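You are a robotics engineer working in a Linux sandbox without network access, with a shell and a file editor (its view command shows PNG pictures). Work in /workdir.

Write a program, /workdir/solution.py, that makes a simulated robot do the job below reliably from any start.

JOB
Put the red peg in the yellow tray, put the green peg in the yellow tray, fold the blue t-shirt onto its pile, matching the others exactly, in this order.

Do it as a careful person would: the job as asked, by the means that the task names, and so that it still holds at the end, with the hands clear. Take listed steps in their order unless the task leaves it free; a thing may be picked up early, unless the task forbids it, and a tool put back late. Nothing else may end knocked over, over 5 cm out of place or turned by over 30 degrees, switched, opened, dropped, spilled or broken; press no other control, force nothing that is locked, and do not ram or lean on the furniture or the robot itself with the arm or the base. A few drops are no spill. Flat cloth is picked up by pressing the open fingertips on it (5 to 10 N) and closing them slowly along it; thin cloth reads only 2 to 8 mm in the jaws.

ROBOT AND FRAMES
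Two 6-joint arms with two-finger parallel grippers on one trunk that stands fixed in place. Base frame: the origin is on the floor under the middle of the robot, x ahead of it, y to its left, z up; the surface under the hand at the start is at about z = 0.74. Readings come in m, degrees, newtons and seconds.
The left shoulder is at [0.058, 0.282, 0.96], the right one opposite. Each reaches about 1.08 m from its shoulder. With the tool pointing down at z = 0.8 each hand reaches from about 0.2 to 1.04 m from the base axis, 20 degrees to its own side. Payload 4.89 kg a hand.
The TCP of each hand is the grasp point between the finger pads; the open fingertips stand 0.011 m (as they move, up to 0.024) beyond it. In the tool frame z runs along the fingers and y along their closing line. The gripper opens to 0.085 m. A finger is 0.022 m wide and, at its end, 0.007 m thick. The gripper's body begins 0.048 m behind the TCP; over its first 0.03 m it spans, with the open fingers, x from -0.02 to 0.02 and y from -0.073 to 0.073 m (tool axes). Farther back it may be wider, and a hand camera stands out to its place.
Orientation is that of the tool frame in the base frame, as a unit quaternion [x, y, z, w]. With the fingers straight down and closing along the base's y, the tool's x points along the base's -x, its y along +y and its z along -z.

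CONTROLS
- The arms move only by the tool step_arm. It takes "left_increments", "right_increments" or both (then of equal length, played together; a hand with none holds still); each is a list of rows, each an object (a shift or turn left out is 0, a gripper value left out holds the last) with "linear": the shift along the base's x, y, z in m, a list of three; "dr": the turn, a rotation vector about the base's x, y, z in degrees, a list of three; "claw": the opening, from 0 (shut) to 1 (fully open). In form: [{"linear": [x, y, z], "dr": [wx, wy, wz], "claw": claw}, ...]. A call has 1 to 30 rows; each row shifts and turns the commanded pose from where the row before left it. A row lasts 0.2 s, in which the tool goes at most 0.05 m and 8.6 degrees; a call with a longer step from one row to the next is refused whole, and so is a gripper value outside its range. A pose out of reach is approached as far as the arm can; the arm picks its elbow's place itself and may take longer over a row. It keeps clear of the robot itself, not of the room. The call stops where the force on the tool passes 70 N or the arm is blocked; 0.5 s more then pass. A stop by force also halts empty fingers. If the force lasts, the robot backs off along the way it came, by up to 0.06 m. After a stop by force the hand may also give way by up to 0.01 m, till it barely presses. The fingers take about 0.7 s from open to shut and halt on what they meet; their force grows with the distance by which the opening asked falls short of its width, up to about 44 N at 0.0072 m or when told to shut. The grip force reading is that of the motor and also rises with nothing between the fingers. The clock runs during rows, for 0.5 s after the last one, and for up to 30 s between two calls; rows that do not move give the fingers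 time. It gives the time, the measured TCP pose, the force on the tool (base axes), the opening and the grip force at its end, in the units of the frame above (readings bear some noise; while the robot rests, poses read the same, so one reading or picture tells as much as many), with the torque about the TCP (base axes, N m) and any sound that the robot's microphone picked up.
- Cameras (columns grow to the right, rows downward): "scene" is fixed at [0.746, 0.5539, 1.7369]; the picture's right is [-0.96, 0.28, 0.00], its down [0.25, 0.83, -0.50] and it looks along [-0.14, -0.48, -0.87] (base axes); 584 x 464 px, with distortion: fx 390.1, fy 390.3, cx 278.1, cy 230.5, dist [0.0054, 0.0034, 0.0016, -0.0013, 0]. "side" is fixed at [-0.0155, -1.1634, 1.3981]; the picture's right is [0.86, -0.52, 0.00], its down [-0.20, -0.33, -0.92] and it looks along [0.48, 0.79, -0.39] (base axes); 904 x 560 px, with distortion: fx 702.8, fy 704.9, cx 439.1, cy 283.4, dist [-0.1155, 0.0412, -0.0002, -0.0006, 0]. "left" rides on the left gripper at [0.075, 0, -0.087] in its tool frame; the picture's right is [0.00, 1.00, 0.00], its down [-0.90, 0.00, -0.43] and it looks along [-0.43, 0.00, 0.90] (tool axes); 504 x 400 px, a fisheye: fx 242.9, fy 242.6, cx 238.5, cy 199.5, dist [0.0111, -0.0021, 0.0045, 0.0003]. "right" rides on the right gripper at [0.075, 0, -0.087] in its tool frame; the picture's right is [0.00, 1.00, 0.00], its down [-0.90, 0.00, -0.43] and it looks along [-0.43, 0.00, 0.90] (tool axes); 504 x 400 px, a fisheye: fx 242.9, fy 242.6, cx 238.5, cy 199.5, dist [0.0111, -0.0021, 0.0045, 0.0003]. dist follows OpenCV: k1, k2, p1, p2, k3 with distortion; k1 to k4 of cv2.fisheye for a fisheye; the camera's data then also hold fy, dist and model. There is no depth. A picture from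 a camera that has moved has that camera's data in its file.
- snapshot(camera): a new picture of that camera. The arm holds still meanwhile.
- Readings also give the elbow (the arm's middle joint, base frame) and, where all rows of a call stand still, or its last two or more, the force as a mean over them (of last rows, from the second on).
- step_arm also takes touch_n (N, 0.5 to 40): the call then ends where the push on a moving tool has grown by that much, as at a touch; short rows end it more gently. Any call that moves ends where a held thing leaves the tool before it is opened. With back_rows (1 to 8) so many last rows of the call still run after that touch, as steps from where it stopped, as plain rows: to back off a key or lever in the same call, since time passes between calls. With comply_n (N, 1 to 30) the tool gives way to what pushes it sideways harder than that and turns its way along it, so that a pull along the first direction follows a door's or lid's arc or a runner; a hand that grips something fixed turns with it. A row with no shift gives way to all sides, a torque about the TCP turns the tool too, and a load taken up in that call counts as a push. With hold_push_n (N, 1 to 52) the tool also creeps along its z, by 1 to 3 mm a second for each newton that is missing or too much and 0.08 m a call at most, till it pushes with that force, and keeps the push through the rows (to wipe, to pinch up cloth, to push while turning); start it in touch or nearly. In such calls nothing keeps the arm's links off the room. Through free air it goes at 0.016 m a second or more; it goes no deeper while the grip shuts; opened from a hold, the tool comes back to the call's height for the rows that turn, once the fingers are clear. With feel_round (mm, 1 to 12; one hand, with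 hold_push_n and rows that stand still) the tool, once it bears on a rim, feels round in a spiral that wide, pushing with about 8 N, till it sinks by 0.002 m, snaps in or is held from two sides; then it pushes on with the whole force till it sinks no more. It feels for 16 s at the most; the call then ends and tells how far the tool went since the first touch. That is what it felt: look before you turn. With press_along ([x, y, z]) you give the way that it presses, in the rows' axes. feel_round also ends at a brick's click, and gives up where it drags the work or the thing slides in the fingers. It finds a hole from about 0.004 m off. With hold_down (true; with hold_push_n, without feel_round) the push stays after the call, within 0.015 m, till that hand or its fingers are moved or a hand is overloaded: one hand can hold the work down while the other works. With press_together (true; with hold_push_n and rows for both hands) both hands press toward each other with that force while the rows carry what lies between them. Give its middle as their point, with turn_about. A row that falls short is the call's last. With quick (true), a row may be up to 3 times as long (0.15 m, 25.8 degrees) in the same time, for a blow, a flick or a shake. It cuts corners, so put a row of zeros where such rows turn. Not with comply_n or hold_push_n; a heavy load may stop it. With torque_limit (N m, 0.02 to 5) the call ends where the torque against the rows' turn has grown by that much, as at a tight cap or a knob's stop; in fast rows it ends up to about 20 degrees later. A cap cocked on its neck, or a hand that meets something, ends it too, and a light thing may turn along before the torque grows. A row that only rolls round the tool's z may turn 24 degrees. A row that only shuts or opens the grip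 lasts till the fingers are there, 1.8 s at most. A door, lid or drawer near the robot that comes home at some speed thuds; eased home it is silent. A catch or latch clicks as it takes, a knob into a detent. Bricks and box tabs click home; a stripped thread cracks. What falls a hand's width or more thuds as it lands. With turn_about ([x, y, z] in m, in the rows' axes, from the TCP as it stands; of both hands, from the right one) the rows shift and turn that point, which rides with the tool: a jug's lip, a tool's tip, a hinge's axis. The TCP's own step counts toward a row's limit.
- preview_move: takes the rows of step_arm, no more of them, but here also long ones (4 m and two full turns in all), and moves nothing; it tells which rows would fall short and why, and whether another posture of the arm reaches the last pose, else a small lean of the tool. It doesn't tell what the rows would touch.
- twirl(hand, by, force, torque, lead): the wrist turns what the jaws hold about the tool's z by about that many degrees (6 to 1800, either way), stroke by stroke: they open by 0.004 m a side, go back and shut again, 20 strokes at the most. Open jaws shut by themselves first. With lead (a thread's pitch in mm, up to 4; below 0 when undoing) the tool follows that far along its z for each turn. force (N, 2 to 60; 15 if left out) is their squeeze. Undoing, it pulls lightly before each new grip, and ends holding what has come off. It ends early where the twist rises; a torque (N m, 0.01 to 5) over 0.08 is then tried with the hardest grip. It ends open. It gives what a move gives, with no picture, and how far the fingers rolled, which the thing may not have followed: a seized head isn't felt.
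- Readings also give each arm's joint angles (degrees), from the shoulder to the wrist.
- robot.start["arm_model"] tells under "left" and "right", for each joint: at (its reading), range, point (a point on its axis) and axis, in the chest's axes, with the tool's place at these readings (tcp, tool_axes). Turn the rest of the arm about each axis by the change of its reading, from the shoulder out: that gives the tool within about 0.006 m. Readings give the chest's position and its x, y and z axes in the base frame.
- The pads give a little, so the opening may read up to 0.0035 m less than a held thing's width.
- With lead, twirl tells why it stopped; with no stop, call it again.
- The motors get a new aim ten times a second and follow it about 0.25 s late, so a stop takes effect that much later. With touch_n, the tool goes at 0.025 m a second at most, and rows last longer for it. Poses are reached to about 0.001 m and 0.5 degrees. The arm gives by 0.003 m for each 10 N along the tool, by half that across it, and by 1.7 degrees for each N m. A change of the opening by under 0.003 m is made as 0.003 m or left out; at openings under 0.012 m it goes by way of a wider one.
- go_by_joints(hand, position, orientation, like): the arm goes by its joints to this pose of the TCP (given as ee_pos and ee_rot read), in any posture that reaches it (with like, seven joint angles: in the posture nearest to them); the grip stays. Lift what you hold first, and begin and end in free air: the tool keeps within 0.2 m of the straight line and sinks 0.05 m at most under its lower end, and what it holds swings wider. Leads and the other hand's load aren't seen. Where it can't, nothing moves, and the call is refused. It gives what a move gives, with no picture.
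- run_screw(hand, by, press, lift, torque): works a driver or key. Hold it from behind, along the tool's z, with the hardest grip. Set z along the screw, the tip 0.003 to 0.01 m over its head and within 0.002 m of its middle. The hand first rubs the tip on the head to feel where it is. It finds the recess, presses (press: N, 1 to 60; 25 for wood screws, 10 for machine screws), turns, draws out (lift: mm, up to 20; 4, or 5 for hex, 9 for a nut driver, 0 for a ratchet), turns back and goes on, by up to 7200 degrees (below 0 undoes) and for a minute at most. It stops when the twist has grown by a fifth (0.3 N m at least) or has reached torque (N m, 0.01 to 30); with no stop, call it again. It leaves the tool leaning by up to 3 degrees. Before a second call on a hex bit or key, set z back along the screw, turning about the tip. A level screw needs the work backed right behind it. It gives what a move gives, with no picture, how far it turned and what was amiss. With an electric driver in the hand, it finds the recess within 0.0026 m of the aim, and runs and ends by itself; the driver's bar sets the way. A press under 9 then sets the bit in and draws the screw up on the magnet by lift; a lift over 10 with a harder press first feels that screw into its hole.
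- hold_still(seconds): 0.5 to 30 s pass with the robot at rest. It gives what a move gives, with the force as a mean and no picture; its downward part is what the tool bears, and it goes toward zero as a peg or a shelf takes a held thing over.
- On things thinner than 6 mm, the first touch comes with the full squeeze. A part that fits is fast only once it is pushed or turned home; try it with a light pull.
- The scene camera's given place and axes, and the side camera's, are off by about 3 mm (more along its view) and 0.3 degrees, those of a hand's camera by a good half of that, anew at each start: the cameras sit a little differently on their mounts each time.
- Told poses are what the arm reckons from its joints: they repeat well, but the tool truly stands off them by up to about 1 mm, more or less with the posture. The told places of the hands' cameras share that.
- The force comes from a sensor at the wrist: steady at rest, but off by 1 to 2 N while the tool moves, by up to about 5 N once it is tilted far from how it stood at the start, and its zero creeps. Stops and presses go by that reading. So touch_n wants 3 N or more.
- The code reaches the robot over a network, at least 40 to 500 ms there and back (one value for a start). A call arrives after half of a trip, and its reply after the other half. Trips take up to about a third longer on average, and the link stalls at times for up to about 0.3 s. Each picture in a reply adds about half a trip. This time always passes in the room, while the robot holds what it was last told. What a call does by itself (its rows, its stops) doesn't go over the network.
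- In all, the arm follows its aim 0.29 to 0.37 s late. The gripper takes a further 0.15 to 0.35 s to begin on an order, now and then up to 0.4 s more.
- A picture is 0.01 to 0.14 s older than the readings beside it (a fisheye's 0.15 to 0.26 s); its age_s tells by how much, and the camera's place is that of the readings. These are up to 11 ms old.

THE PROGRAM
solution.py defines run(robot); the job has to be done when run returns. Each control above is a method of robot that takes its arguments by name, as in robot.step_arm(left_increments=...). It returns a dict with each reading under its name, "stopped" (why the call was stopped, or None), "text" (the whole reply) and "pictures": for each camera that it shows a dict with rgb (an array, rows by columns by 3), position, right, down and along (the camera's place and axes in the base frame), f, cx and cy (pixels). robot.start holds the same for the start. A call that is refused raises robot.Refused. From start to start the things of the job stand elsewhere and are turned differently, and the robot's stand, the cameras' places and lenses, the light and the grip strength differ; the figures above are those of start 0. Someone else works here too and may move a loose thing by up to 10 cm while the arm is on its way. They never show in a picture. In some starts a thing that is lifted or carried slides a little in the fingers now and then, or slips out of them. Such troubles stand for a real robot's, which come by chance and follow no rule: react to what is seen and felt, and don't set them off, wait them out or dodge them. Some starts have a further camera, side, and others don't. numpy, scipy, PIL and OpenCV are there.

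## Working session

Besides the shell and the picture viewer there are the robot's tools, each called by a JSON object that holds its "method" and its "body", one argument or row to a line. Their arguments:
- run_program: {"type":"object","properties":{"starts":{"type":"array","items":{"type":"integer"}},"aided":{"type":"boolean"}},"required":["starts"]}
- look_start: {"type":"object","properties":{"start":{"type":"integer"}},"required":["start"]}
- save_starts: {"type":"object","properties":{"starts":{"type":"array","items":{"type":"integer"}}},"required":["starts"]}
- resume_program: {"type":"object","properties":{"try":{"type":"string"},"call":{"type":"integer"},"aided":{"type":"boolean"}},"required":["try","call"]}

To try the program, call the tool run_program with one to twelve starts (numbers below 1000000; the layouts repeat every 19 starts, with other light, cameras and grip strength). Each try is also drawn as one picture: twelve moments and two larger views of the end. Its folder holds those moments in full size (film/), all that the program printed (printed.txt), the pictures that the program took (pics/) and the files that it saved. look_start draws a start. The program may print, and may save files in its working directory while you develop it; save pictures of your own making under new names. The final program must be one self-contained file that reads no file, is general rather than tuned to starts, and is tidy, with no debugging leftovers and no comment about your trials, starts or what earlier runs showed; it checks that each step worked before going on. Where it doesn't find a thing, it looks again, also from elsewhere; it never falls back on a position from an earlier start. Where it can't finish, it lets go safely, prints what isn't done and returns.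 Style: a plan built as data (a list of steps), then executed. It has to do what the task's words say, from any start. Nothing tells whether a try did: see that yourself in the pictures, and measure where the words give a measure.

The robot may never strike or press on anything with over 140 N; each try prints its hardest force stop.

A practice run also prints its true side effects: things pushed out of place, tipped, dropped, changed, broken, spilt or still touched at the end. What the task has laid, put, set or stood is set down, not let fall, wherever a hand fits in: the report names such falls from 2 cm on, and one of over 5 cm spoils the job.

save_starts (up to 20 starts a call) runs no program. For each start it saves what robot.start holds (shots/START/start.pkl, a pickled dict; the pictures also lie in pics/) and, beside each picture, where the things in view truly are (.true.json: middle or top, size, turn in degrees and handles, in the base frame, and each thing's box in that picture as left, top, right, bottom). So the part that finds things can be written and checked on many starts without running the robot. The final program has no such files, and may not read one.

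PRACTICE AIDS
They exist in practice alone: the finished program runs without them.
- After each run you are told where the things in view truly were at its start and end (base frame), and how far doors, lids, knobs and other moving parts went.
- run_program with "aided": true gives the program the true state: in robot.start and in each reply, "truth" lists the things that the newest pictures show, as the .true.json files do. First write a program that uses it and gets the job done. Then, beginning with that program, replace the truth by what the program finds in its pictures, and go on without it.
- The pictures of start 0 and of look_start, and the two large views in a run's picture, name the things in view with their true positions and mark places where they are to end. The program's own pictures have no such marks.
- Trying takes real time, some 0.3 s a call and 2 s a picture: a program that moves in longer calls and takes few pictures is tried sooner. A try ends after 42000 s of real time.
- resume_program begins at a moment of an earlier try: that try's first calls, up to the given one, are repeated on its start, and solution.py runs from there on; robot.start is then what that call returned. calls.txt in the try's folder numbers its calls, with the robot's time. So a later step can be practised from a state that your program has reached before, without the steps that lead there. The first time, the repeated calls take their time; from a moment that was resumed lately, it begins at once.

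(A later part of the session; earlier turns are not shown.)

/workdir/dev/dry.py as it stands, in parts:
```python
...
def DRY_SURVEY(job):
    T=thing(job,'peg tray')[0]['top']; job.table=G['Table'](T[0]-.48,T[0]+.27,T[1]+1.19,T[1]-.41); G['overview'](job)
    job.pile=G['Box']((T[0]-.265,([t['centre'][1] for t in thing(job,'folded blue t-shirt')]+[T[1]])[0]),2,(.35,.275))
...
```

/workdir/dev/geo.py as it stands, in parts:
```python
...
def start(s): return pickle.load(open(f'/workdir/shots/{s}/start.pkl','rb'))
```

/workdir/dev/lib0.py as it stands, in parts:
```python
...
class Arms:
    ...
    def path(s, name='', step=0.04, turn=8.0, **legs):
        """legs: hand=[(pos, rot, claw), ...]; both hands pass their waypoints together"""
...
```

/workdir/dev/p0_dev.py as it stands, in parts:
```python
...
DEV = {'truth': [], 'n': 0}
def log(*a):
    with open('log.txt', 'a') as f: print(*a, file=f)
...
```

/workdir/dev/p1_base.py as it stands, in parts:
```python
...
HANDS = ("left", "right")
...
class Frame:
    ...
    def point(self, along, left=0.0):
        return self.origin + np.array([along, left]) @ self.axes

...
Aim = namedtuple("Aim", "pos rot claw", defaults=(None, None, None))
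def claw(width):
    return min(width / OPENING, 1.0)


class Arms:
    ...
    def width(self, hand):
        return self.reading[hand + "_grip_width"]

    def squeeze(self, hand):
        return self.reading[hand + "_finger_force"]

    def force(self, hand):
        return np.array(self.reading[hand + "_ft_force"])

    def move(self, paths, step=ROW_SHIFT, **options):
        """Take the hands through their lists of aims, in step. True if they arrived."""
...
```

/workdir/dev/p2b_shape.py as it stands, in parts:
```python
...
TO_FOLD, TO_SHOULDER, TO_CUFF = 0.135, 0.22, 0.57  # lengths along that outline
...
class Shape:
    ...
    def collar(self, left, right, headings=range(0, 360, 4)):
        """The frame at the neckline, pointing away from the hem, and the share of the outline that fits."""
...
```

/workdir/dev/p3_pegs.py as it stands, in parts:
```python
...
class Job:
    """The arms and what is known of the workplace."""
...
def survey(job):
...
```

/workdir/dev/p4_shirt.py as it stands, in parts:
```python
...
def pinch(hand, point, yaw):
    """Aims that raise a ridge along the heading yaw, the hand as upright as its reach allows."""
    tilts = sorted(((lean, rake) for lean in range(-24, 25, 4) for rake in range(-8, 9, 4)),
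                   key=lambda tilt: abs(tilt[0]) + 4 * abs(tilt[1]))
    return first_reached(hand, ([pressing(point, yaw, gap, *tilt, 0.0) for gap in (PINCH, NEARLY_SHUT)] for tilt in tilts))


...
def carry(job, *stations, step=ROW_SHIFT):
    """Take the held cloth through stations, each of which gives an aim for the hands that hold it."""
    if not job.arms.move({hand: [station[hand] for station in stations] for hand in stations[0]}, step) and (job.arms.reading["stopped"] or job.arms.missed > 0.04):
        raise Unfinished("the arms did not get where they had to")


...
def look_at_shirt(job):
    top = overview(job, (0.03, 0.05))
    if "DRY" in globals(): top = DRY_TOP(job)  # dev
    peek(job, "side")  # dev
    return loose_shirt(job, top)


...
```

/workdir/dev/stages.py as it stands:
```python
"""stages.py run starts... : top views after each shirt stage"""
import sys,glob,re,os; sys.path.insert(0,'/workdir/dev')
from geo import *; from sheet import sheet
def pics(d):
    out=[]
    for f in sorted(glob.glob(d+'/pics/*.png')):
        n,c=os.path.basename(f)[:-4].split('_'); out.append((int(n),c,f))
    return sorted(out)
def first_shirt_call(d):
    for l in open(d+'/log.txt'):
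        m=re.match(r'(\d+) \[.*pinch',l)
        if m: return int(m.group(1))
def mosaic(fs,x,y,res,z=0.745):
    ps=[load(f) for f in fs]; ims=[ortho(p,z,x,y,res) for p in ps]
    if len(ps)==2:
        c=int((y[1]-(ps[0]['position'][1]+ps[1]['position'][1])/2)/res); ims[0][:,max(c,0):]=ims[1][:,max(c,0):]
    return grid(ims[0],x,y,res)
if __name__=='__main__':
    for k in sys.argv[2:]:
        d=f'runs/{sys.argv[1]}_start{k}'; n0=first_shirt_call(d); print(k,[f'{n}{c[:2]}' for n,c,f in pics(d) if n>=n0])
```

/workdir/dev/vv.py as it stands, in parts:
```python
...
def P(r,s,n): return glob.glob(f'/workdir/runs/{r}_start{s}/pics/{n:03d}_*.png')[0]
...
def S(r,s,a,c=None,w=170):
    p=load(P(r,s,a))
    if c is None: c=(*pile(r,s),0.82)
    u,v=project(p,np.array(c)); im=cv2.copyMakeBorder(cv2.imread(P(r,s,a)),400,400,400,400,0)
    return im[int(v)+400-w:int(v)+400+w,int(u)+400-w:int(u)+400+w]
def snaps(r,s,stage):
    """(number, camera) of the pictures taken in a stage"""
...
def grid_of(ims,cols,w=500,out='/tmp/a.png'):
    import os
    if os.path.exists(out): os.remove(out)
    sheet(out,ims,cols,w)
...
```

```bash
cd /workdir; cat dev/p0_dev.py dev/e14.py dev/e13.py dev/build.sh dev/dry.py dev/show.py dev/vv.py tmp/cl.py tmp/tz.py
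```

```text
import time, sys
DEV = {'truth': [], 'n': 0}
def log(*a):
    with open('log.txt', 'a') as f: print(*a, file=f)
def log_truth(r):
    if r.get('truth'): DEV['truth'] = r['truth']
    for th in r.get('truth') or []:
        if th.get('name') == 'blue t-shirt' and DEV.get('T') != th:
            DEV['T'] = th; log('     T', th['own_corners'], th['neck'], th['lies_open'], th['top_z'], th['corners'], {k: v for k, v in th.items() if k not in ('name', 'centre', 'corners', 'top_z', 'own_corners', 'lies_open', 'neck', 'box')} or '')
def log_call(l, wall, n):
    DEV['n'] += 1; f = sys._getframe(2); names = []
    while f and f.f_code.co_name != 'run' and len(names) < 3:
        if f.f_code.co_name not in ('go', 'move'): names.append(f.f_code.co_name)
        f = f.f_back
    DEV['last'] = '<'.join(names)
    log(f"{DEV['n']} [{DEV['last']}] t={l['t']:.1f} rows={n} wall={time.time()-wall:.0f} stop={l['stopped']}", *[f"| {h[0]} {np.round(l[h + '_ee_pos'], 3).tolist()} F {l[h + '_ft_force']} w {l[h + '_grip_width']} ff {l[h + '_finger_force']}" for h in ('left', 'right')])
    log_truth(l)
def log_snap(r, c):
    DEV['n'] += 1; log(DEV['n'], 'snap', c); log_truth(r)
def peek(job, *cams):
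    for c in cams or ('scene', 'side'):
        if c in job.arms.robot.start['pictures']: job.arms.picture(c)
def note(f):
    try: log(*f())
    except Exception as e: log('   note failed', repr(e))
def run(robot):
    job = Job(robot)
    try:
        if 'DRY' in globals(): DRY_SURVEY(job)
        else:
            survey(job)
            for c in ('red', 'green'): put_peg_in_tray(job, c)
    except Unfinished as e:
        print('pegs:', e)
    try:
        for stage in (spread_shirt, fold_first_side, fold_second_side, fold_in_half, slide_bundle, bring_pile_near, lay_on_pile, put_pile_back):
            log('STAGE', stage.__name__); DEV['stage'] = stage.__name__; stage(job)
    except Exception as e:
        import traceback; log(traceback.format_exc()); print(repr(e))
        if 'DRY' in globals(): raise
        peek(job)
V = dict(open=0.045)
STARTS = {0.5833: 0, 0.5542: 1, 0.6604: 2, 0.6826: 3, 0.614: 4, 0.5296: 5, 0.5288: 6, 0.4187: 7, 0.6126: 8, 0.6709: 9, 0.5623: 10, 0.5207: 11, 0.6293: 12, 0.6236: 13, 0.6528: 14, 0.6049: 15, 0.6354: 16, 0.6657: 17, 0.5907: 18}
def run(robot):
    job = Job(robot); k = STARTS.get(robot.start['left_ee_pos'][0]); arms = job.arms
    if 'DRY' in globals(): DRY_SURVEY(job); DEV['stage'] = 'spread_shirt'
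    else: survey(job)
    shirt = look_at_shirt(job); neck, fit = shirt.collar(TO_CUFF, TO_CUFF)
    paths = dict(left=pinch("left", neck.point(-0.068, 0.215), neck.heading), right=pinch("right", neck.point(-0.035, -0.143), neck.heading))
    def over(rise): return {h: p[0]._replace(pos=p[0].pos + [0, 0, rise]) for h, p in paths.items()}
    carry(job, over(0.08), over(0.04)); carry(job, over(0.014), over(0.005), over(0.0))
    mode = {9: 'C', 10: 'C', 14: 'B', 0: 'B', 13: 'D', 5: 'E'}[k]
    def shut(h):
        p = paths[h][-1].pos
        if mode == 'B': return [Aim(claw=claw(0.001))]
        if mode == 'E': return [Aim(p + [0, 0, 0.0003 * (i % 2)], claw=claw(0.0005)) for i in range(5)]
        return [Aim(p + [0, 0, 0.0003 * (i % 2)], claw=0.0) for i in range(5)]
    def again(h, gap):
        p = paths[h][-1].pos
        return [Aim(p + [0, 0, 0.008]), Aim(p + [0, 0, 0.009], claw=claw(gap)), Aim(p + [0, 0, 0.008]), Aim(p), Aim(p + [0, 0, 0.0003])]
    if mode == 'D':
        arms.move({h: [Aim(paths[h][-1].pos + [0, 0, 0.0003 * (i % 2)], claw=claw(0.007)) for i in range(3)] + again(h, 0.028) + shut(h) for h in HANDS})
    else:
        arms.move({h: shut(h) for h in HANDS})
    arms.move({h: again(h, 0.02) + shut(h) for h in HANDS})
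cd /workdir/dev; cat p0_dev.py p1_base.py p2_see.py p2b_shape.py p3_pegs.py p4_shirt.py "$@" > ../solution.py
"""dry run: a fake robot that only integrates the rows and checks reach"""
import sys, pickle, json, numpy as np, importlib.util, os
from scipy.spatial.transform import Rotation as Rot
src=open('/workdir/solution.py').read(); os.chdir('/workdir/tmp'); G={'DRY':True}; exec(src,G); K={'np':np}; exec(open('/workdir/dev/kin.py').read(),K); G.update(joints=K['joints'],clearance=K['clearance']); sys.path.insert(0,'/workdir/dev'); from geo import load; import glob
NOISE=float(os.environ.get('NOISE',0))
class Fake:
    class Refused(Exception): pass
    def __init__(s,k):
        s.start=pickle.load(open(f'/workdir/shots/{k}/start.pkl','rb')); tr={}
        for c in ('scene','side','left','right'):
            for t in json.load(open(f'/workdir/shots/{k}/pics/000_{c}.true.json'))['things']: tr[(t['name'],t.get('centre',[0])[-1])]=t
        s.start['truth']=list(tr.values()); s.s=dict(s.start); s.n=0; s.k=k; s.YL=[t for t in s.start['truth'] if t['name']=='peg tray'][0]['top'][1]+1.19
    def step_arm(s,**kw):
        r=dict(s.s); k=3 if kw.get('quick') else 1; H=('left','right')
        p={h:np.array(r[h+'_ee_pos']) for h in H}; q={h:Rot.from_quat(r[h+'_ee_rot']) for h in H}
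        n=max(len(kw.get(h+'_increments',[])) for h in H); J={h:[] for h in H}; U={h:0 for h in H}; C=[]
        for i in range(n):
            for h in H:
                row=kw[h+'_increments'][i] if h+'_increments' in kw else {}
                l=np.array(row.get('linear',[0,0,0])); d=np.array(row.get('dr',[0,0,0]))
                assert np.linalg.norm(l)<=0.05*k+1e-9 and np.linalg.norm(d)<=8.6*k+1e-9,(l,d)
                p[h]=p[h]+l; q[h]=Rot.from_rotvec(np.radians(d))*q[h]; j,u=G['joints'](h,p[h],q[h]); U[h]=max(U[h],u); J[h].append(j)
            C.append(G['clearance']((p['left'],q['left']),(p['right'],q['right'])))
        msg=''
        for h in H:
            r[h+'_ee_pos']=p[h].tolist(); r[h+'_ee_rot']=q[h].as_quat().tolist()
            j=np.array(J[h]); j[:,5]=np.unwrap(j[:,5],period=360); lo=np.array([-170,-95,2,-66,15,-172]); hi=np.array([170,112,162,273,165,172])
            if U[h]>0.996 or (j<lo).any() or (j>hi).any(): msg+=f' {h} use {U[h]:.2f} {j.min(0).round()} {j.max(0).round()}'
        c=min(C,key=lambda c:c[0]); y=max(c[2] for c in C)
        if c[0]<0.04: msg+=f' clear {c[0]:.3f} {int(c[1][0]),int(c[1][1])}'
        if y>s.YL-0.02: msg+=f' wall {y-s.YL:.3f}'
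        r['text']=''; r['stopped']=None; r.update(left_grip_width=.004,right_grip_width=.004,left_finger_force=30,right_finger_force=30); r['t']+=0.2*n+0.7; s.n+=1
        if msg: print('  call',s.n,G['DEV'].get('stage'),sys._getframe(2).f_code.co_name,sys._getframe(3).f_lineno,msg)
        s.s=r; return r
    def snapshot(s,camera):
        s.s['t']+=0.15; s.n+=1; f=sorted(glob.glob(f'/workdir/runs/003_start{s.k}/pics/00[23]_{camera}.png'))
        return dict(s.s,pictures={camera:load(f[0])}) if f else dict(s.s,pictures=s.start['pictures'])
    def hold_still(s,seconds): s.s['t']+=seconds; s.n+=1; return s.s
import cv2
def thing(job,name): return [t for t in job.arms.robot.start['truth'] if t['name']==name]
def DRY_SURVEY(job):
    T=thing(job,'peg tray')[0]['top']; job.table=G['Table'](T[0]-.48,T[0]+.27,T[1]+1.19,T[1]-.41); G['overview'](job)
    job.pile=G['Box']((T[0]-.265,([t['centre'][1] for t in thing(job,'folded blue t-shirt')]+[T[1]])[0]),2,(.35,.275))
def DRY_TOP(job,poly=None):
    top=G['Top']([],.74); st=G['DEV']['stage']; X0=job.table.near; Fr=G['Frame']; U=G['UPPER_OUTLINE']
    def shirt(fr,left,right,hem=.654):
        half=np.vstack([U,[(-.24,.225),(-.654,.235)]]); P=np.vstack([half*[1,-1],half[::-1]]); 
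        Q=[]
        for a,b in zip(P,np.roll(P,-1,0)): Q+=list(np.linspace(a,b,20))
        Q=np.array(Q); Q[:,1]=Q[:,1].clip(-right,left); Q[:,0]=Q[:,0].clip(-hem,1); return fr.origin+Q@fr.axes
    Y=G['neck_y'](job); x3=max(X0+.025,.39)+.138; H=90+NOISE
    if poly is None:
        if st=='spread_shirt':
            sh=thing(job,'blue t-shirt')[0]; N=np.array(sh['neck'][:2]); poly=shirt(Fr(N,G['heading_of'](np.array(sh['own_corners'][3][:2])-N)-109.7),1,.19,.33)
        elif st=='fold_first_side': poly=shirt(Fr((max(X0,.37)+.2,Y),H),.215,1)
        elif st=='fold_second_side': poly=shirt(Fr((x3,Y),H),.14,1)
        elif st=='fold_in_half': poly=shirt(Fr((x3,Y),H),.14,.14)
        else:
            f=Fr(job.strip.origin,job.strip.heading); poly=[f.point(-.06,-.14),f.point(-.06,.14),f.point(.293,.14),f.point(.293,-.14)]
    m=np.zeros(top.seen.shape,np.uint8); cv2.fillPoly(m,[np.round((np.array(poly)-top.low)/top.cell).astype('i4')[:,::-1]],1); top.cloth=m>0; return top
G.update(DRY_SURVEY=DRY_SURVEY,DRY_TOP=DRY_TOP)
for k in sys.argv[1:]:
    f=Fake(int(k)); print('start',k); G['run'](f); print('  t',round(f.s['t'],1))
from vv import *
import sys
run=sys.argv[1]; S_=[int(a) for a in sys.argv[2:]]
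ims=[]
for s in S_:
    sn=snaps(run,s,'lay_on_pile')
    r=[n for n,c in sn if c=='right']
    ims.append(T(run,s,r[-1]) if r else np.zeros((540,540,3),'u1'))
grid_of(ims,3,540)
ims=[]
for s in S_:
    ims+=stage_tops(run,s,('fold_first_side','fold_second_side','fold_in_half','lay_on_pile'),x=(0.32,1.1),y=(-0.35,0.55))
grid_of(ims,4,400,'/tmp/b.png')
import sys; sys.path.insert(0,'/workdir/dev')
from stages import *
def P(r,s,n): return glob.glob(f'/workdir/runs/{r}_start{s}/pics/{n:03d}_*.png')[0]
def M(r,s,a): return mosaic([P(r,s,a),P(r,s,a+1)],(0.25,1.15),(-0.35,0.55),0.002)
def pile(r,s):
    for l in open(f'/workdir/runs/{r}_start{s}/log.txt'):
        if l.startswith('survey'): return [float(v) for v in re.findall(r'Box\(\[(.*?)\]',l)[1].split(',')]
def T(r,s,a,z=0.8,w=0.27):
    x,y=pile(r,s); return ortho(load(P(r,s,a)),z,(x-w,x+w),(y-w,y+w),0.001)
def B(r,s,a): return ortho(load(P(r,s,a)),0.765,(0.33,0.87),(-0.38,0.16),0.001)
def S(r,s,a,c=None,w=170):
    p=load(P(r,s,a))
    if c is None: c=(*pile(r,s),0.82)
    u,v=project(p,np.array(c)); im=cv2.copyMakeBorder(cv2.imread(P(r,s,a)),400,400,400,400,0)
    return im[int(v)+400-w:int(v)+400+w,int(u)+400-w:int(u)+400+w]
def snaps(r,s,stage):
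    """(number, camera) of the pictures taken in a stage"""
    on=False; calls=[]; allc=[]
    for l in open(f'/workdir/runs/{r}_start{s}/log.txt'):
        if l.startswith('STAGE'): on=l.split()[1]==stage
        m=re.match(r'(\d+) snap (\w+)',l)
        if m: allc.append((on,m.group(2)))
    ps=[p for p in pics(f'/workdir/runs/{r}_start{s}') if p[0]>0]
    ps=ps[len(ps)-len(allc):]
    return [(p[0],p[1]) for p,(o,c) in zip(ps,allc) if o]
def grid_of(ims,cols,w=500,out='/tmp/a.png'):
    import os
    if os.path.exists(out): os.remove(out)
    sheet(out,ims,cols,w)
def stage_tops(r,s,stages=('fold_first_side','fold_second_side','fold_in_half'),x=(0.28,1.05),y=(-0.35,0.55)):
    out=[]
    for st in stages:
        sn=snaps(r,s,st)
        out.append(mosaic([P(r,s,sn[0][0]),P(r,s,sn[1][0])],x,y,0.0015) if len(sn)>1 else np.zeros((513,600,3),'u1'))
    return out
import re,glob,sys,json
for s in sys.argv[2:]:
    f=f'runs/{sys.argv[1]}_start{s}/log.txt'
    prev=None; out=[]; wall=0; last=None
    print('==',s)
    for l in open(f):
        m=re.match(r'(\d+) \[(.*?)\] t=([\d.]+) rows=(\d+) wall=(\d+) stop=(.*?) \| l (\[.*?\]) F (\[.*?\]) w (\S+) ff (\S+) \| r (\[.*?\]) F (\[.*?\]) w (\S+) ff (\S+)',l)
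        if l.startswith('STAGE') and out: print('  ',' | '.join(out)); out=[]
        if not m: continue
        t=float(m[3]); wall+=int(m[5]); FL,FR=json.loads(m[8]),json.loads(m[12])
        if m[2].startswith('take_cloth'):
            out.append(f"[{last[0]:.0f},{last[1]:.0f}] {t-prev:.1f}s/{m[4]} L{FL[2]:.0f},{float(m[9])*1e3:.1f},{float(m[10]):.0f} R{FR[2]:.0f},{float(m[13])*1e3:.1f},{float(m[14]):.0f}")
        if m[2].startswith('pull_taut'):
            out.append(f"T{t-prev:.1f}s L{FL[0]:.1f},{FL[1]:.1f} R{FR[0]:.1f},{FR[1]:.1f}"+('' if m[6]=='None' else '*'))
        elif m[6]!='None' and 'as much as was asked' not in m[6]: out.append(m[2]+' '+m[6][:90])
        prev=t; last=FL[2],FR[2]
    print('  ',' | '.join(out),'wall',wall)
import sys,re,ast
for s in sys.argv[2:]:
    out=[]; st=None; last=None; first=False
    for l in open(f'runs/{sys.argv[1]}_start{s}/log.txt'):
        if l.startswith('     T '):
            m=re.match(r'\s+T (\[\[.*?\]\]) (\[.*?\]) (\S+) (\S+) (\[\[.*?\]\])',l); last=m
        if re.match(r'   (heap|flat|one side|strip|bundle|on pile)',l) and last: out.append(f"{l.split()[0]} {float(last[4])-(.779 if 'on pile' in l else .74):.3f}/{last[3]}")
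    print(s,' | '.join(out))
```

```bash
cd /workdir; python3 tmp/cl.py 020 20 21 23 25 32 37; cd dev; python3 show.py 020 20 21 23 25 32 37; ls ../runs/020_start20 ../runs/020_start20/pics | head -80
```

```text
== 20
   [7,7] 2.6s/5 L7,5.1,5 R7,3.9,32 | [7,7] 7.9s/8 L7,3.9,5 R7,3.9,32 | [7,7] 8.0s/8 L7,5.1,8 R7,3.9,31 | [-1,6] 1.8s/5 L-1,4.5,6 R6,4.5,7 | [-1,6] 3.4s/8 L-1,4.5,5 R6,3.6,32 | T3.8s L-2.5,-3.2 R-0.2,2.7*
   [4,3] 3.2s/5 L6,4.8,6 R4,5.1,8 | [6,4] 3.9s/8 L6,3.6,32 R5,3.9,32
   [6,4] 3.0s/5 L7,3.6,7 R6,3.6,26 | [7,6] 7.7s/8 L5,4.8,4 R6,3.6,25 | [5,6] 7.8s/8 L5,4.8,5 R6,3.6,25
   [6,6] 3.0s/6 L8,4.8,8 R7,6.9,10 | [8,7] 7.9s/8 L6,5.7,5 R7,6.9,10 | [6,7] 8.1s/8 L7,3.9,32 R6,6.9,8
   [6,8] 3.1s/7 L8,10.5,29 R9,8.4,18
    wall 5833
== 21
   tray_in_place<lay_peg_in_tray<put_peg_in_tray stopped in row 6 (right hand): the held thing left the tool; the commanded pose is now the
   [4,7] 2.4s/5 L5,3.6,8 R6,4.3,7 | [5,6] 7.7s/8 L6,5.6,3 R5,4.0,23 | [6,5] 7.9s/8 L5,4.3,6 R5,4.0,23 | [0,7] 1.9s/5 L-0,4.0,5 R7,5.9,7 | [-0,7] 4.7s/8 L0,4.0,4 R6,3.6,23 | T3.7s L0.6,-2.2 R-2.2,0.9
   [3,6] 2.8s/5 L5,3.6,23 R7,4.9,14
   [2,6] 2.4s/5 L4,6.5,2 R6,3.6,23 | [4,6] 7.9s/8 L4,5.6,3 R7,3.6,23 | [4,7] 4.7s/8 L4,4.0,23 R6,3.6,23
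   [5,6] 2.2s/6 L6,2.9,23 R5,4.3,23
   [4,7] 3.2s/8 L5,11.2,23 R8,8.8,17
    wall 5296
== 23
   [6,6] 2.7s/5 L6,4.1,8 R4,5.5,4 | [6,4] 8.0s/8 L6,4.9,6 R4,4.1,31 | [6,4] 8.1s/8 L6,4.1,12 R5,4.1,30 | [0,6] 2.6s/5 L0,4.1,12 R6,3.5,31 | T2.5s L-1.8,-3.6 R-1.4,2.8*
   [4,6] 3.2s/5 L7,7.5,4 R6,4.1,12 | [7,6] 8.1s/8 L6,4.3,10 R6,4.1,12 | [6,6] 8.1s/8 L4,5.2,6 R6,4.1,12
   [3,5] 2.6s/5 L4,3.2,31 R6,4.3,9 | [4,6] 8.1s/8 L4,3.2,30 R6,4.3,8 | [4,6] 8.1s/8 L4,3.2,31 R6,6.1,4
   [3,3] 3.3s/6 L6,4.9,6 R6,3.5,31 | [6,6] 8.1s/8 L6,7.2,9 R6,3.5,31 | [6,6] 5.6s/8 L8,3.5,30 R6,3.5,31
   [6,6] 3.2s/8 L6,12.8,29 R6,7.5,21
    wall 6036
== 25
   [4,7] 2.5s/5 L6,3.5,22 R5,5.1,4 | [6,5] 8.2s/8 L5,3.5,22 R6,4.0,5 | [5,6] 8.1s/8 L5,3.5,22 R6,6.1,2 | [-1,6] 1.9s/5 L-1,3.5,22 R5,4.8,10 | T4.1s L-4.1,-3.1 R-1.1,4.9*
   [4,4] 2.6s/5 L4,3.5,22 R4,4.0,22
   [2,4] 2.0s/5 L4,4.0,8 R6,4.0,12 | [4,6] 8.5s/8 L6,6.1,2 R6,3.5,22 | [6,6] 8.1s/8 L4,5.6,3 R6,3.5,21
   [2,3] 2.9s/6 L5,4.5,21 R6,3.5,22
   [2,4] 3.0s/7 L6,11.5,21 R6,9.9,21
    wall 5274
== 32
   [7,3] 2.3s/5 L7,3.1,31 R7,4.8,8 | [7,7] 4.5s/8 L7,3.1,31 R7,4.1,31 | [-2,4] 2.9s/5 L-2,3.1,31 R7,6.5,4 | [-2,7] 7.9s/8 L-2,3.1,31 R5,4.3,6 | [-2,5] 7.8s/8 L-2,3.1,31 R5,4.3,7 | T3.9s L0.2,-4.7 R-0.8,0.9*
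   [4,3] 2.3s/5 L4,3.1,30 R4,3.1,31
   [3,3] 2.8s/5 L6,6.7,4 R4,4.1,11 | [6,4] 4.2s/8 L4,4.1,31 R5,4.1,11
   [4,4] 1.9s/6 L6,4.8,11 R5,5.3,12
   [4,4] 3.0s/7 L6,12.5,29 R8,8.9,18
    wall 4602
== 37
   [6,6] 2.7s/5 L6,3.1,32 R8,3.6,36 | [-0,7] 2.1s/5 L-1,3.1,31 R7,6.7,4 | [-1,7] 8.2s/8 L-1,3.1,31 R8,6.0,4 | [-1,8] 8.1s/8 L-1,3.1,31 R7,5.5,6 | T4.3s L-2.9,-1.7 R-2.8,5.1*
   [6,4] 2.7s/5 L8,4.1,13 R6,4.1,12
   [6,6] 2.1s/5 L7,3.6,16 R8,6.0,5 | [7,8] 8.2s/8 L6,3.1,36 R5,5.5,4 | [6,5] 7.9s/8 L7,3.1,36 R6,5.3,8
   [7,4] 2.8s/6 L9,3.6,36 R6,4.3,36
   [10,5] 3.4s/8 L10,10.3,33 R10,10.3,36
    wall 5330
../runs/020_start20:
calls.txt
film
film.png
log.txt
pics
printed.txt
solution.py

../runs/020_start20/pics:
000_left.json
000_left.png
000_right.json
000_right.png
000_scene.json
000_scene.png
000_side.json
000_side.png
002_left.json
002_left.png
003_right.json
003_right.png
005_left.json
005_left.png
006_right.json
006_right.png
009_left.json
009_left.png
018_left.json
018_left.png
019_right.json
019_right.png
022_left.json
022_left.png
034_left.json
034_left.png
035_right.json
035_right.png
038_right.json
038_right.png
045_right.json
045_right.png
053_left.json
053_left.png
054_right.json
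054_right.png
056_left.json
056_left.png
057_right.json
057_right.png
060_left.json
060_left.png
072_left.json
072_left.png
073_right.json
073_right.png
076_right.json
076_right.png
084_right.json
084_right.png
091_left.json
091_left.png
092_right.json
092_right.png
094_left.json
094_left.png
095_right.json
095_right.png
096_side.json
096_side.png
110_right.json
110_right.png
111_side.json
111_side.png
120_scene.json
120_scene.png
125_left.json
125_left.png
126_right.json
126_right.png
```

View /tmp/a.png

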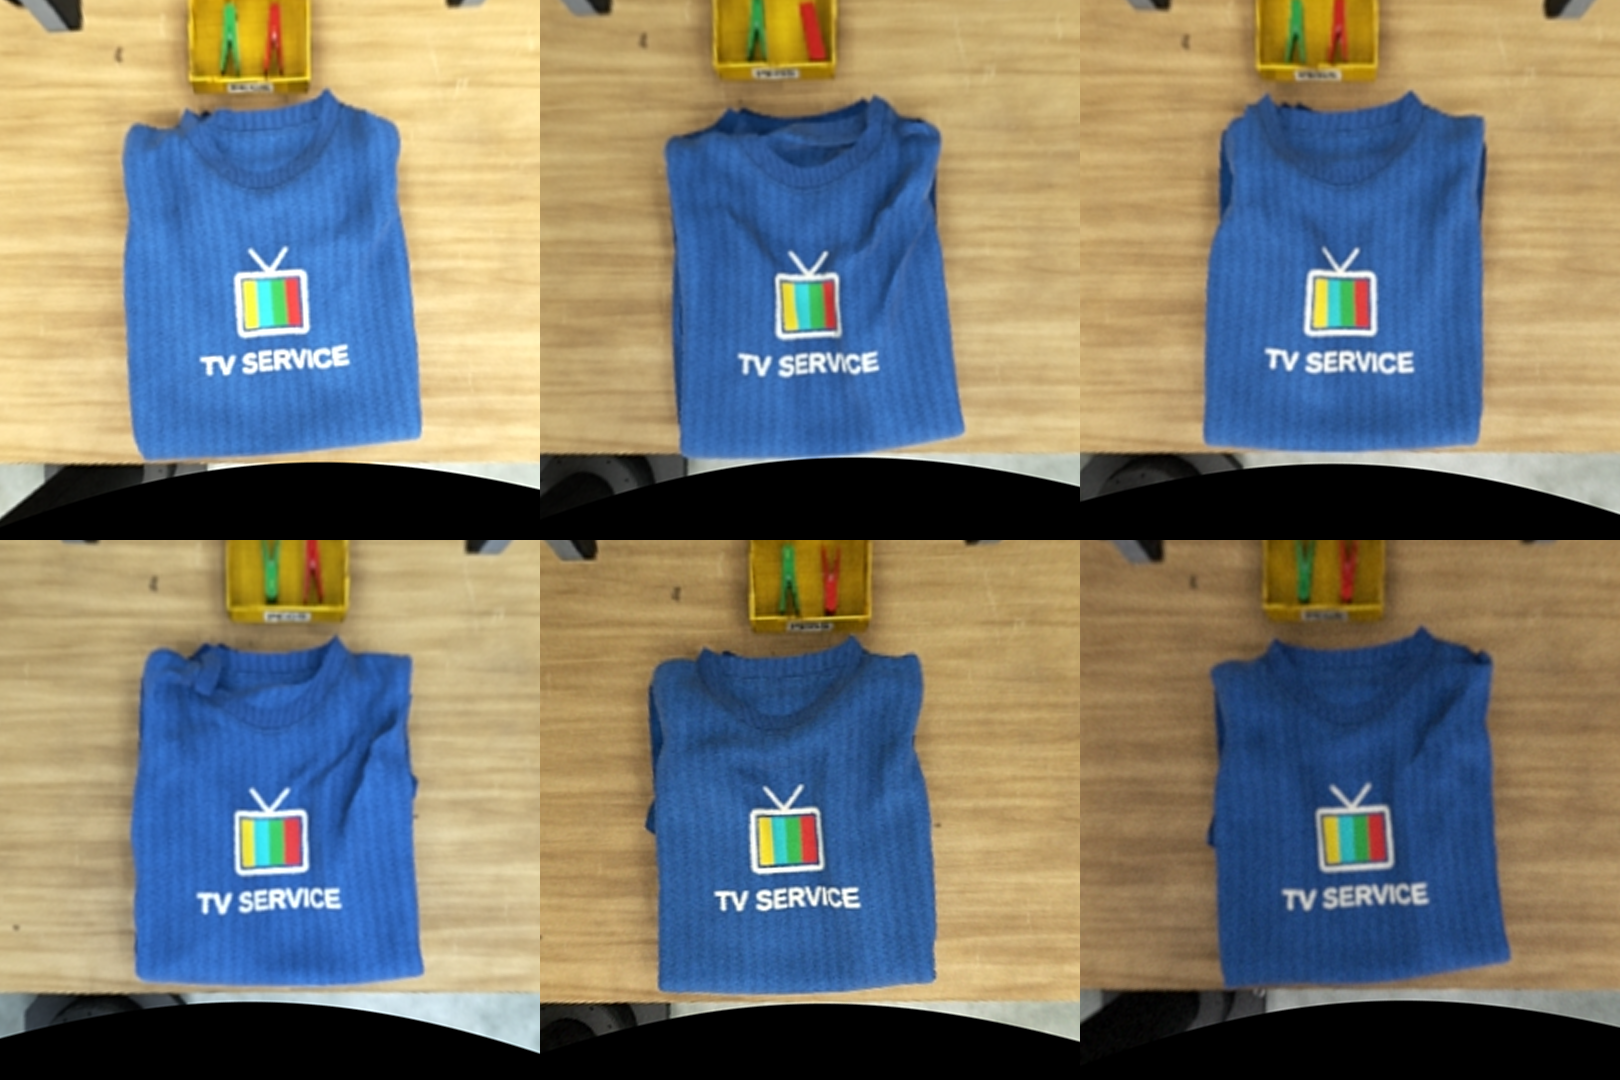

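```bash
cd /workdir; cat > dev/e15.py <<'EOF'
STARTS = {0.5833: 0, 0.5542: 1, 0.6604: 2, 0.6826: 3, 0.614: 4, 0.5296: 5, 0.5288: 6, 0.4187: 7, 0.6126: 8, 0.6709: 9, 0.5623: 10, 0.5207: 11, 0.6293: 12, 0.6236: 13, 0.6528: 14, 0.6049: 15, 0.6354: 16, 0.6657: 17, 0.5907: 18}
def run(robot):
    job = Job(robot); k = STARTS.get(robot.start['left_ee_pos'][0]); arms = job.arms
    if 'DRY' in globals(): DRY_SURVEY(job); DEV['stage'] = 'spread_shirt'
    else: survey(job)
    shirt = look_at_shirt(job); neck, fit = shirt.collar(TO_CUFF, TO_CUFF)
    first, fixes = {9: ('0', 'ABC'), 10: ('0', 'BCA'), 14: ('0', 'CAB'), 0: ('6', 'DAB'), 13: ('6', 'ADB'), 5: ('9', 'BDA')}[k]
    def state(tag): log('  RES', tag, *[(round(arms.width(h) * 1e3, 1), round(arms.squeeze(h)), round(arms.force(h)[2])) for h in HANDS], round(arms.reading['t'], 1))
    spots = [((-0.068, 0.215), (-0.035, -0.143)), ((-0.14, 0.27), (-0.04, -0.05)), ((-0.05, 0.12), (-0.11, -0.12)), ((-0.17, 0.33), (-0.12, -0.03))]
    for n, (a, b) in enumerate(spots):
        try: paths = dict(left=pinch("left", neck.point(*a), neck.heading), right=pinch("right", neck.point(*b), neck.heading))
        except Unfinished: continue
        def over(rise): return {h: p[0]._replace(pos=p[0].pos + [0, 0, rise]) for h, p in paths.items()}
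        if n == 0: carry(job, over(0.08), over(0.04))
        carry(job, over(0.03), over(0.014), over(0.005), over(0.0), over(0.0))
        if first == '0': rows = lambda h: [paths[h][-1]._replace(claw=0.0)] + [Aim()] * 3
        else: rows = lambda h: [paths[h][-1]._replace(claw=claw(int(first) / 1000)), Aim(), Aim(), Aim(), Aim(paths[h][-1].pos + [0, 0, 0.0012], claw=0.0), Aim(paths[h][-1].pos), Aim()]
        arms.move({h: rows(h) for h in HANDS}); state('first ' + first)
        for fix in fixes[:2]:
            weak = [h for h in HANDS if arms.squeeze(h) < 13]
            if not weak: break
            gap = lambda h: {'A': 0.009, 'B': 0.0035, 'C': arms.width(h) + 0.0015, 'D': 0.014}[fix]
            arms.move({h: [Aim(paths[h][-1].pos + [0, 0, 0.0012], claw=claw(gap(h))), Aim(paths[h][-1].pos), Aim(paths[h][-1].pos + [0, 0, 0.0012]), Aim(paths[h][-1].pos, claw=0.0), Aim(paths[h][-1].pos + [0, 0, 0.0012]), Aim(paths[h][-1].pos)] for h in weak}); state('fix ' + fix)
        if n < 3: arms.move({h: [Aim(paths[h][-1].pos + [0, 0, 0.004], claw=claw(0.045)), Aim(paths[h][-1].pos + [0, 0, 0.008]), Aim(paths[h][-1].pos + [0, 0, 0.015]), Aim(paths[h][-1].pos + [0, 0, 0.04])] for h in HANDS})
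EOF
sh dev/build.sh e15.py; python3 dev/dry.py 9 10 14 0 13 5
```

```text
start 9
  t 25.9
start 10
  t 26.2
start 14
  t 26.2
start 0
  t 28.8
start 13
  t 28.8
start 5
  t 28.4
```

{"method": "run_program", "body": {
  "starts": [9,10,14,0,13,5],
  "aided": true
}}

```text
start 9: the program ran to its end; ended at 45 s after 24 calls; force stops 0; side effects: shop shirt is still touched; picture: runs/021_start9/film.png
truly, at the start (base frame, m): red peg middle [0.679, 0.383, 0.748], turned 59.0 degrees; peg tray top [0.83, -0.49, 0.744], turned -90.0 degrees; green peg middle [0.528, 0.368, 0.748], turned 20.0 degrees; blue t-shirt middle [0.555, -0.041, 0.749], its own corners (two of the hem, then the upper outer ends) [[0.582, -0.063, 0.767], [0.537, 0.054, 0.75], [0.61, -0.146, 0.771], [0.562, 0.282, 0.741]], the middle of its top edge [0.715, -0.071, 0.742], 44% lying open; folded blue t-shirt middle [0.56, -0.519, 0.769], turned -87.0 degrees; folded blue t-shirt middle [0.577, -0.522, 0.749], turned -89.0 degrees; yellow tray middle [0.83, -0.49, 0.755], turned -90.0 degrees
truly, at the end (base frame, m): red peg middle [0.679, 0.383, 0.748], turned 59.0 degrees; peg tray top [0.83, -0.49, 0.744], turned -90.0 degrees; green peg middle [0.528, 0.368, 0.748], turned 20.0 degrees; blue t-shirt middle [0.564, -0.039, 0.749], its own corners (two of the hem, then the upper outer ends) [[0.598, -0.071, 0.766], [0.551, 0.039, 0.75], [0.602, -0.121, 0.746], [0.574, 0.272, 0.748]], the middle of its top edge [0.716, -0.076, 0.742], 40% lying open; folded blue t-shirt middle [0.56, -0.519, 0.769], turned -87.0 degrees; folded blue t-shirt middle [0.577, -0.522, 0.749], turned -89.0 degrees; yellow tray middle [0.83, -0.49, 0.755], turned -90.0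 degrees

start 10: the program ran to its end; ended at 42 s after 24 calls; force stops 0; side effects: shop shirt is still touched; picture: runs/021_start10/film.png
truly, at the start (base frame, m): red peg middle [0.671, 0.507, 0.748], turned 14.0 degrees; peg tray top [0.83, -0.44, 0.744], turned -90.0 degrees; green peg middle [0.694, 0.271, 0.748], turned -95.0 degrees; blue t-shirt middle [0.551, -0.007, 0.749], its own corners (two of the hem, then the upper outer ends) [[0.577, -0.03, 0.767], [0.537, 0.088, 0.75], [0.601, -0.115, 0.771], [0.573, 0.315, 0.741]], the middle of its top edge [0.709, -0.045, 0.742], 44% lying open; folded blue t-shirt middle [0.57, -0.424, 0.769], turned -88.0 degrees; folded blue t-shirt middle [0.588, -0.43, 0.749], turned -91.0 degrees
truly, at the end (base frame, m): red peg middle [0.671, 0.507, 0.748], turned 14.0 degrees; peg tray top [0.83, -0.44, 0.744], turned -90.0 degrees; green peg middle [0.694, 0.271, 0.748], turned -95.0 degrees; blue t-shirt middle [0.559, -0.008, 0.749], its own corners (two of the hem, then the upper outer ends) [[0.589, -0.039, 0.766], [0.547, 0.07, 0.751], [0.587, -0.087, 0.745], [0.588, 0.302, 0.743]], the middle of its top edge [0.711, -0.053, 0.742], 41% lying open; folded blue t-shirt middle [0.57, -0.424, 0.769], turned -88.0 degrees; folded blue t-shirt middle [0.588, -0.43, 0.749], turned -91.0 degrees; yellow tray middle [0.83, -0.44, 0.755], turned -90.0 degrees

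start 14: the program ran to its end; ended at 42 s after 25 calls; force stops 0; side effects: shop shirt is still touched; picture: runs/021_start14/film.png
truly, at the start (base frame, m): red peg middle [0.818, 0.352, 0.748], turned -67.0 degrees; peg tray top [0.93, -0.59, 0.744], turned -90.0 degrees; green peg middle [0.791, 0.211, 0.748], turned 152.0 degrees; blue t-shirt middle [0.671, -0.157, 0.749], its own corners (two of the hem, then the upper outer ends) [[0.697, -0.18, 0.767], [0.657, -0.062, 0.75], [0.721, -0.264, 0.771], [0.693, 0.165, 0.741]], the middle of its top edge [0.829, -0.195, 0.742], 44% lying open; folded blue t-shirt middle [0.664, -0.576, 0.769], turned -88.0 degrees; folded blue t-shirt middle [0.682, -0.582, 0.749], turned -91.0 degrees
truly, at the end (base frame, m): red peg middle [0.818, 0.352, 0.748], turned -67.0 degrees; peg tray top [0.93, -0.59, 0.744], turned -90.0 degrees; green peg middle [0.791, 0.211, 0.748], turned 152.0 degrees; blue t-shirt middle [0.675, -0.151, 0.749], its own corners (two of the hem, then the upper outer ends) [[0.701, -0.142, 0.776], [0.676, -0.083, 0.744], [0.723, -0.254, 0.767], [0.708, 0.147, 0.741]], the middle of its top edge [0.829, -0.18, 0.742], 42% lying open

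start 0: the program ran to its end; ended at 43 s after 23 calls; force stops 0; side effects: shop shirt is still touched; picture: runs/021_start0/film.png
truly, at the start (base frame, m): red peg middle [0.707, 0.401, 0.748], turned 88.0 degrees; peg tray top [0.78, -0.44, 0.744], turned -90.0 degrees; green peg middle [0.77, 0.426, 0.748], turned 123.0 degrees; blue t-shirt middle [0.582, 0.017, 0.749], its own corners (two of the hem, then the upper outer ends) [[0.611, -0.001, 0.767], [0.553, 0.109, 0.75], [0.649, -0.08, 0.771], [0.55, 0.338, 0.741]], the middle of its top edge [0.744, 0.006, 0.742], 43% lying open; folded blue t-shirt middle [0.514, -0.444, 0.769], turned -88.0 degrees; folded blue t-shirt middle [0.532, -0.449, 0.749], turned -91.0 degrees
truly, at the end (base frame, m): red peg middle [0.707, 0.401, 0.748], turned 88.0 degrees; peg tray top [0.78, -0.44, 0.744], turned -90.0 degrees; green peg middle [0.77, 0.426, 0.748], turned 123.0 degrees; blue t-shirt middle [0.591, 0.022, 0.749], its own corners (two of the hem, then the upper outer ends) [[0.627, -0.006, 0.766], [0.567, 0.098, 0.75], [0.641, -0.05, 0.746], [0.566, 0.331, 0.741]], the middle of its top edge [0.746, -0.001, 0.742], 40% lying open; folded blue t-shirt middle [0.514, -0.444, 0.769], turned -88.0 degrees; folded blue t-shirt middle [0.532, -0.449, 0.749], turned -91.0 degrees; yellow tray middle [0.78, -0.44, 0.755], turned -90.0 degrees

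start 13: the program ran to its end; ended at 56 s after 25 calls; force stops 0; side effects: shop shirt is still touched; picture: runs/021_start13/film.png
truly, at the start (base frame, m): red peg middle [0.645, 0.343, 0.748], turned 84.0 degrees; peg tray top [0.83, -0.59, 0.744], turned -90.0 degrees; green peg middle [0.756, 0.233, 0.748], turned 161.0 degrees; blue t-shirt middle [0.54, -0.15, 0.749], its own corners (two of the hem, then the upper outer ends) [[0.564, -0.174, 0.767], [0.531, -0.054, 0.75], [0.585, -0.259, 0.771], [0.577, 0.171, 0.741]], the middle of its top edge [0.696, -0.195, 0.742], 44% lying open; folded blue t-shirt middle [0.572, -0.586, 0.769], turned -89.0 degrees; folded blue t-shirt middle [0.59, -0.593, 0.749], turned -91.0 degrees; yellow tray middle [0.83, -0.59, 0.755], turned -90.0 degrees
truly, at the end (base frame, m): red peg middle [0.645, 0.343, 0.748], turned 84.0 degrees; peg tray top [0.83, -0.59, 0.744], turned -90.0 degrees; green peg middle [0.756, 0.233, 0.748], turned 161.0 degrees; blue t-shirt middle [0.548, -0.144, 0.749], its own corners (two of the hem, then the upper outer ends) [[0.578, -0.177, 0.766], [0.539, -0.066, 0.751], [0.574, -0.223, 0.745], [0.583, 0.159, 0.741]], the middle of its top edge [0.696, -0.195, 0.742], 40% lying open; folded blue t-shirt middle [0.572, -0.586, 0.769], turned -89.0 degrees; folded blue t-shirt middle [0.59, -0.593, 0.749], turned -91.0 degrees

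start 5: the program ran to its end; ended at 43 s after 22 calls; force stops 0; side effects: shop shirt is still touched; picture: runs/021_start5/film.png
truly, at the start (base frame, m): red peg middle [0.693, 0.313, 0.748], turned 23.0 degrees; peg tray top [0.78, -0.49, 0.744], turned -90.0 degrees; green peg middle [0.818, 0.288, 0.748], turned -155.0 degrees; blue t-shirt middle [0.5, -0.032, 0.749], its own corners (two of the hem, then the upper outer ends) [[0.528, -0.053, 0.767], [0.48, 0.062, 0.75], [0.558, -0.136, 0.771], [0.5, 0.29, 0.741]], the middle of its top edge [0.661, -0.059, 0.742], 44% lying open; folded blue t-shirt middle [0.517, -0.503, 0.769], turned -85.0 degrees; folded blue t-shirt middle [0.534, -0.504, 0.749], turned -87.0 degrees; yellow tray middle [0.78, -0.49, 0.755], turned -90.0 degrees
truly, at the end (base frame, m): red peg middle [0.693, 0.313, 0.748], turned 23.0 degrees; peg tray top [0.78, -0.49, 0.744], turned -90.0 degrees; green peg middle [0.818, 0.288, 0.748], turned -155.0 degrees; blue t-shirt middle [0.509, -0.03, 0.749], its own corners (two of the hem, then the upper outer ends) [[0.541, -0.059, 0.767], [0.495, 0.044, 0.751], [0.545, -0.107, 0.745], [0.514, 0.278, 0.741]], the middle of its top edge [0.661, -0.067, 0.742], 40% lying open; folded blue t-shirt middle [0.517, -0.503, 0.769], turned -85.0 degrees; folded blue t-shirt middle [0.534, -0.504, 0.749], turned -87.0 degrees
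```

```bash
cd /workdir; for s in 9 10 14 0 13 5; do echo == $s; grep RES runs/021_start$s/log.txt; done
```

```text
== 9
  RES first 0 (4.5, 8, 5) (5.3, 9, 7) 13.4
  RES fix A (3.1, 21, 4) (3.9, 22, 7) 15.6
  RES first 0 (3.1, 21, 5) (5.3, 5, 7) 22.6
  RES fix A (3.1, 21, 5) (3.6, 20, 8) 24.8
  RES first 0 (3.9, 9, 12) (7.3, 16, 12) 31.0
  RES fix A (4.5, 6, 12) (7.3, 17, 12) 33.2
  RES fix B (3.9, 6, 10) (7.3, 16, 12) 35.3
  RES first 0 (3.1, 21, 4) (10.4, 10, 17) 41.6
  RES fix A (3.1, 21, 4) (8.4, 20, 18) 44.5
== 10
  RES first 0 (5.2, 6, 5) (4.1, 8, 6) 12.5
  RES fix B (5.2, 6, 6) (4.1, 10, 7) 14.5
  RES fix C (3.2, 28, 4) (3.6, 18, 6) 16.5
  RES first 0 (3.6, 8, 5) (5.2, 6, 8) 23.2
  RES fix B (3.2, 29, 6) (4.8, 6, 6) 25.1
  RES fix C (3.2, 28, 6) (2.8, 29, 9) 27.1
  RES first 0 (6.0, 15, 12) (4.1, 9, 11) 33.3
  RES fix B (5.2, 29, 12) (2.8, 26, 11) 35.3
  RES first 0 (2.8, 29, 5) (5.6, 19, 16) 42.4
== 14
  RES first 0 (2.5, 21, 6) (7.3, 9, 10) 15.3
  RES fix C (2.5, 20, 5) (6.5, 13, 10) 17.8
  RES first 0 (0.0, 16, 0) (3.2, 8, 13) 24.9
  RES fix C (0.0, 17, 0) (2.5, 21, 13) 26.7
  RES first 0 (5.5, 15, 7) (6.5, 12, 16) 33.5
  RES fix C (5.5, 15, 6) (5.5, 15, 15) 35.4
  RES first 0 (0.0, 17, 0) (6.7, 13, 14) 42.4
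== 0
  RES first 6 (3.2, 43, 6) (4.4, 8, 6) 13.2
  RES fix D (3.2, 42, 6) (3.2, 44, 6) 15.2
  RES first 6 (4.4, 4, 7) (3.2, 44, 7) 21.7
  RES fix D (3.6, 11, 6) (3.2, 44, 6) 24.3
  RES fix A (2.8, 44, 8) (3.2, 44, 7) 27.0
  RES first 6 (3.2, 20, 14) (8.0, 9, 11) 33.9
  RES fix D (3.2, 20, 14) (6.0, 44, 12) 35.9
  RES first 6 (2.0, 42, 7) (8.0, 33, 18) 43.0
== 13
  RES first 6 (4.5, 7, 5) (4.5, 11, 6) 16.5
  RES fix A (3.2, 27, 7) (4.0, 27, 7) 19.4
  RES first 6 (4.0, 6, 7) (4.7, 7, 7) 26.7
  RES fix A (3.2, 20, 7) (3.5, 27, 7) 29.7
  RES first 6 (3.5, 11, 14) (6.7, 16, 12) 37.3
  RES fix A (3.2, 11, 12) (6.7, 16, 13) 40.3
  RES fix D (5.3, 5, 12) (6.7, 16, 13) 43.2
  RES first 6 (6.5, 3, 5) (5.5, 20, 19) 50.4
  RES fix A (2.7, 12, 4) (5.5, 20, 20) 53.3
  RES fix D (3.2, 7, 4) (5.5, 20, 20) 56.3
== 5
  RES first 9 (3.5, 22, 5) (3.5, 22, 8) 13.7
  RES first 9 (3.2, 22, 6) (3.5, 22, 10) 20.1
  RES first 9 (4.5, 21, 14) (4.8, 4, 11) 27.8
  RES fix B (4.5, 22, 13) (4.8, 4, 11) 29.7
  RES fix D (4.5, 22, 13) (2.9, 22, 11) 32.3
  RES first 9 (2.9, 10, 5) (6.4, 16, 20) 40.7
  RES fix B (2.4, 22, 4) (6.4, 16, 20) 42.6
```

```bash
cd /workdir/dev; cat > /tmp/s5.py <<'EOF'
import sys; sys.path.insert(0,'/workdir/dev')
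from vv import *
run=sys.argv[1]; ims=[]
for s in [int(a) for a in sys.argv[2:]]:
    sn=snaps(run,s,'fold_in_half'); sc=[n for n,c in sn if c=='scene']
    near=[float(v) for v in re.findall(r'survey \[\s*(\S+)',open(f'/workdir/runs/{run}_start{s}/log.txt').read())][0]
    x=max(near,.4)+.15
    row=[S(run,s,sc[0],(x,0.1,1.0),90) if sc else np.zeros((180,180,3),'u1'), S(run,s,sc[-1],(x,-0.1,0.78),70) if sc else np.zeros((180,180,3),'u1')]
    sn=snaps(run,s,'lay_on_pile')
    row.append(mosaic([P(run,s,sn[0][0]),P(run,s,sn[1][0])],(x-.25,x+.25),(-0.32,0.18),0.001))
    ims+=row
grid_of(ims,6,300)
EOF
python3 /tmp/s5.py 020 20 21 23 25 32 37
```

```text
(no output)
```

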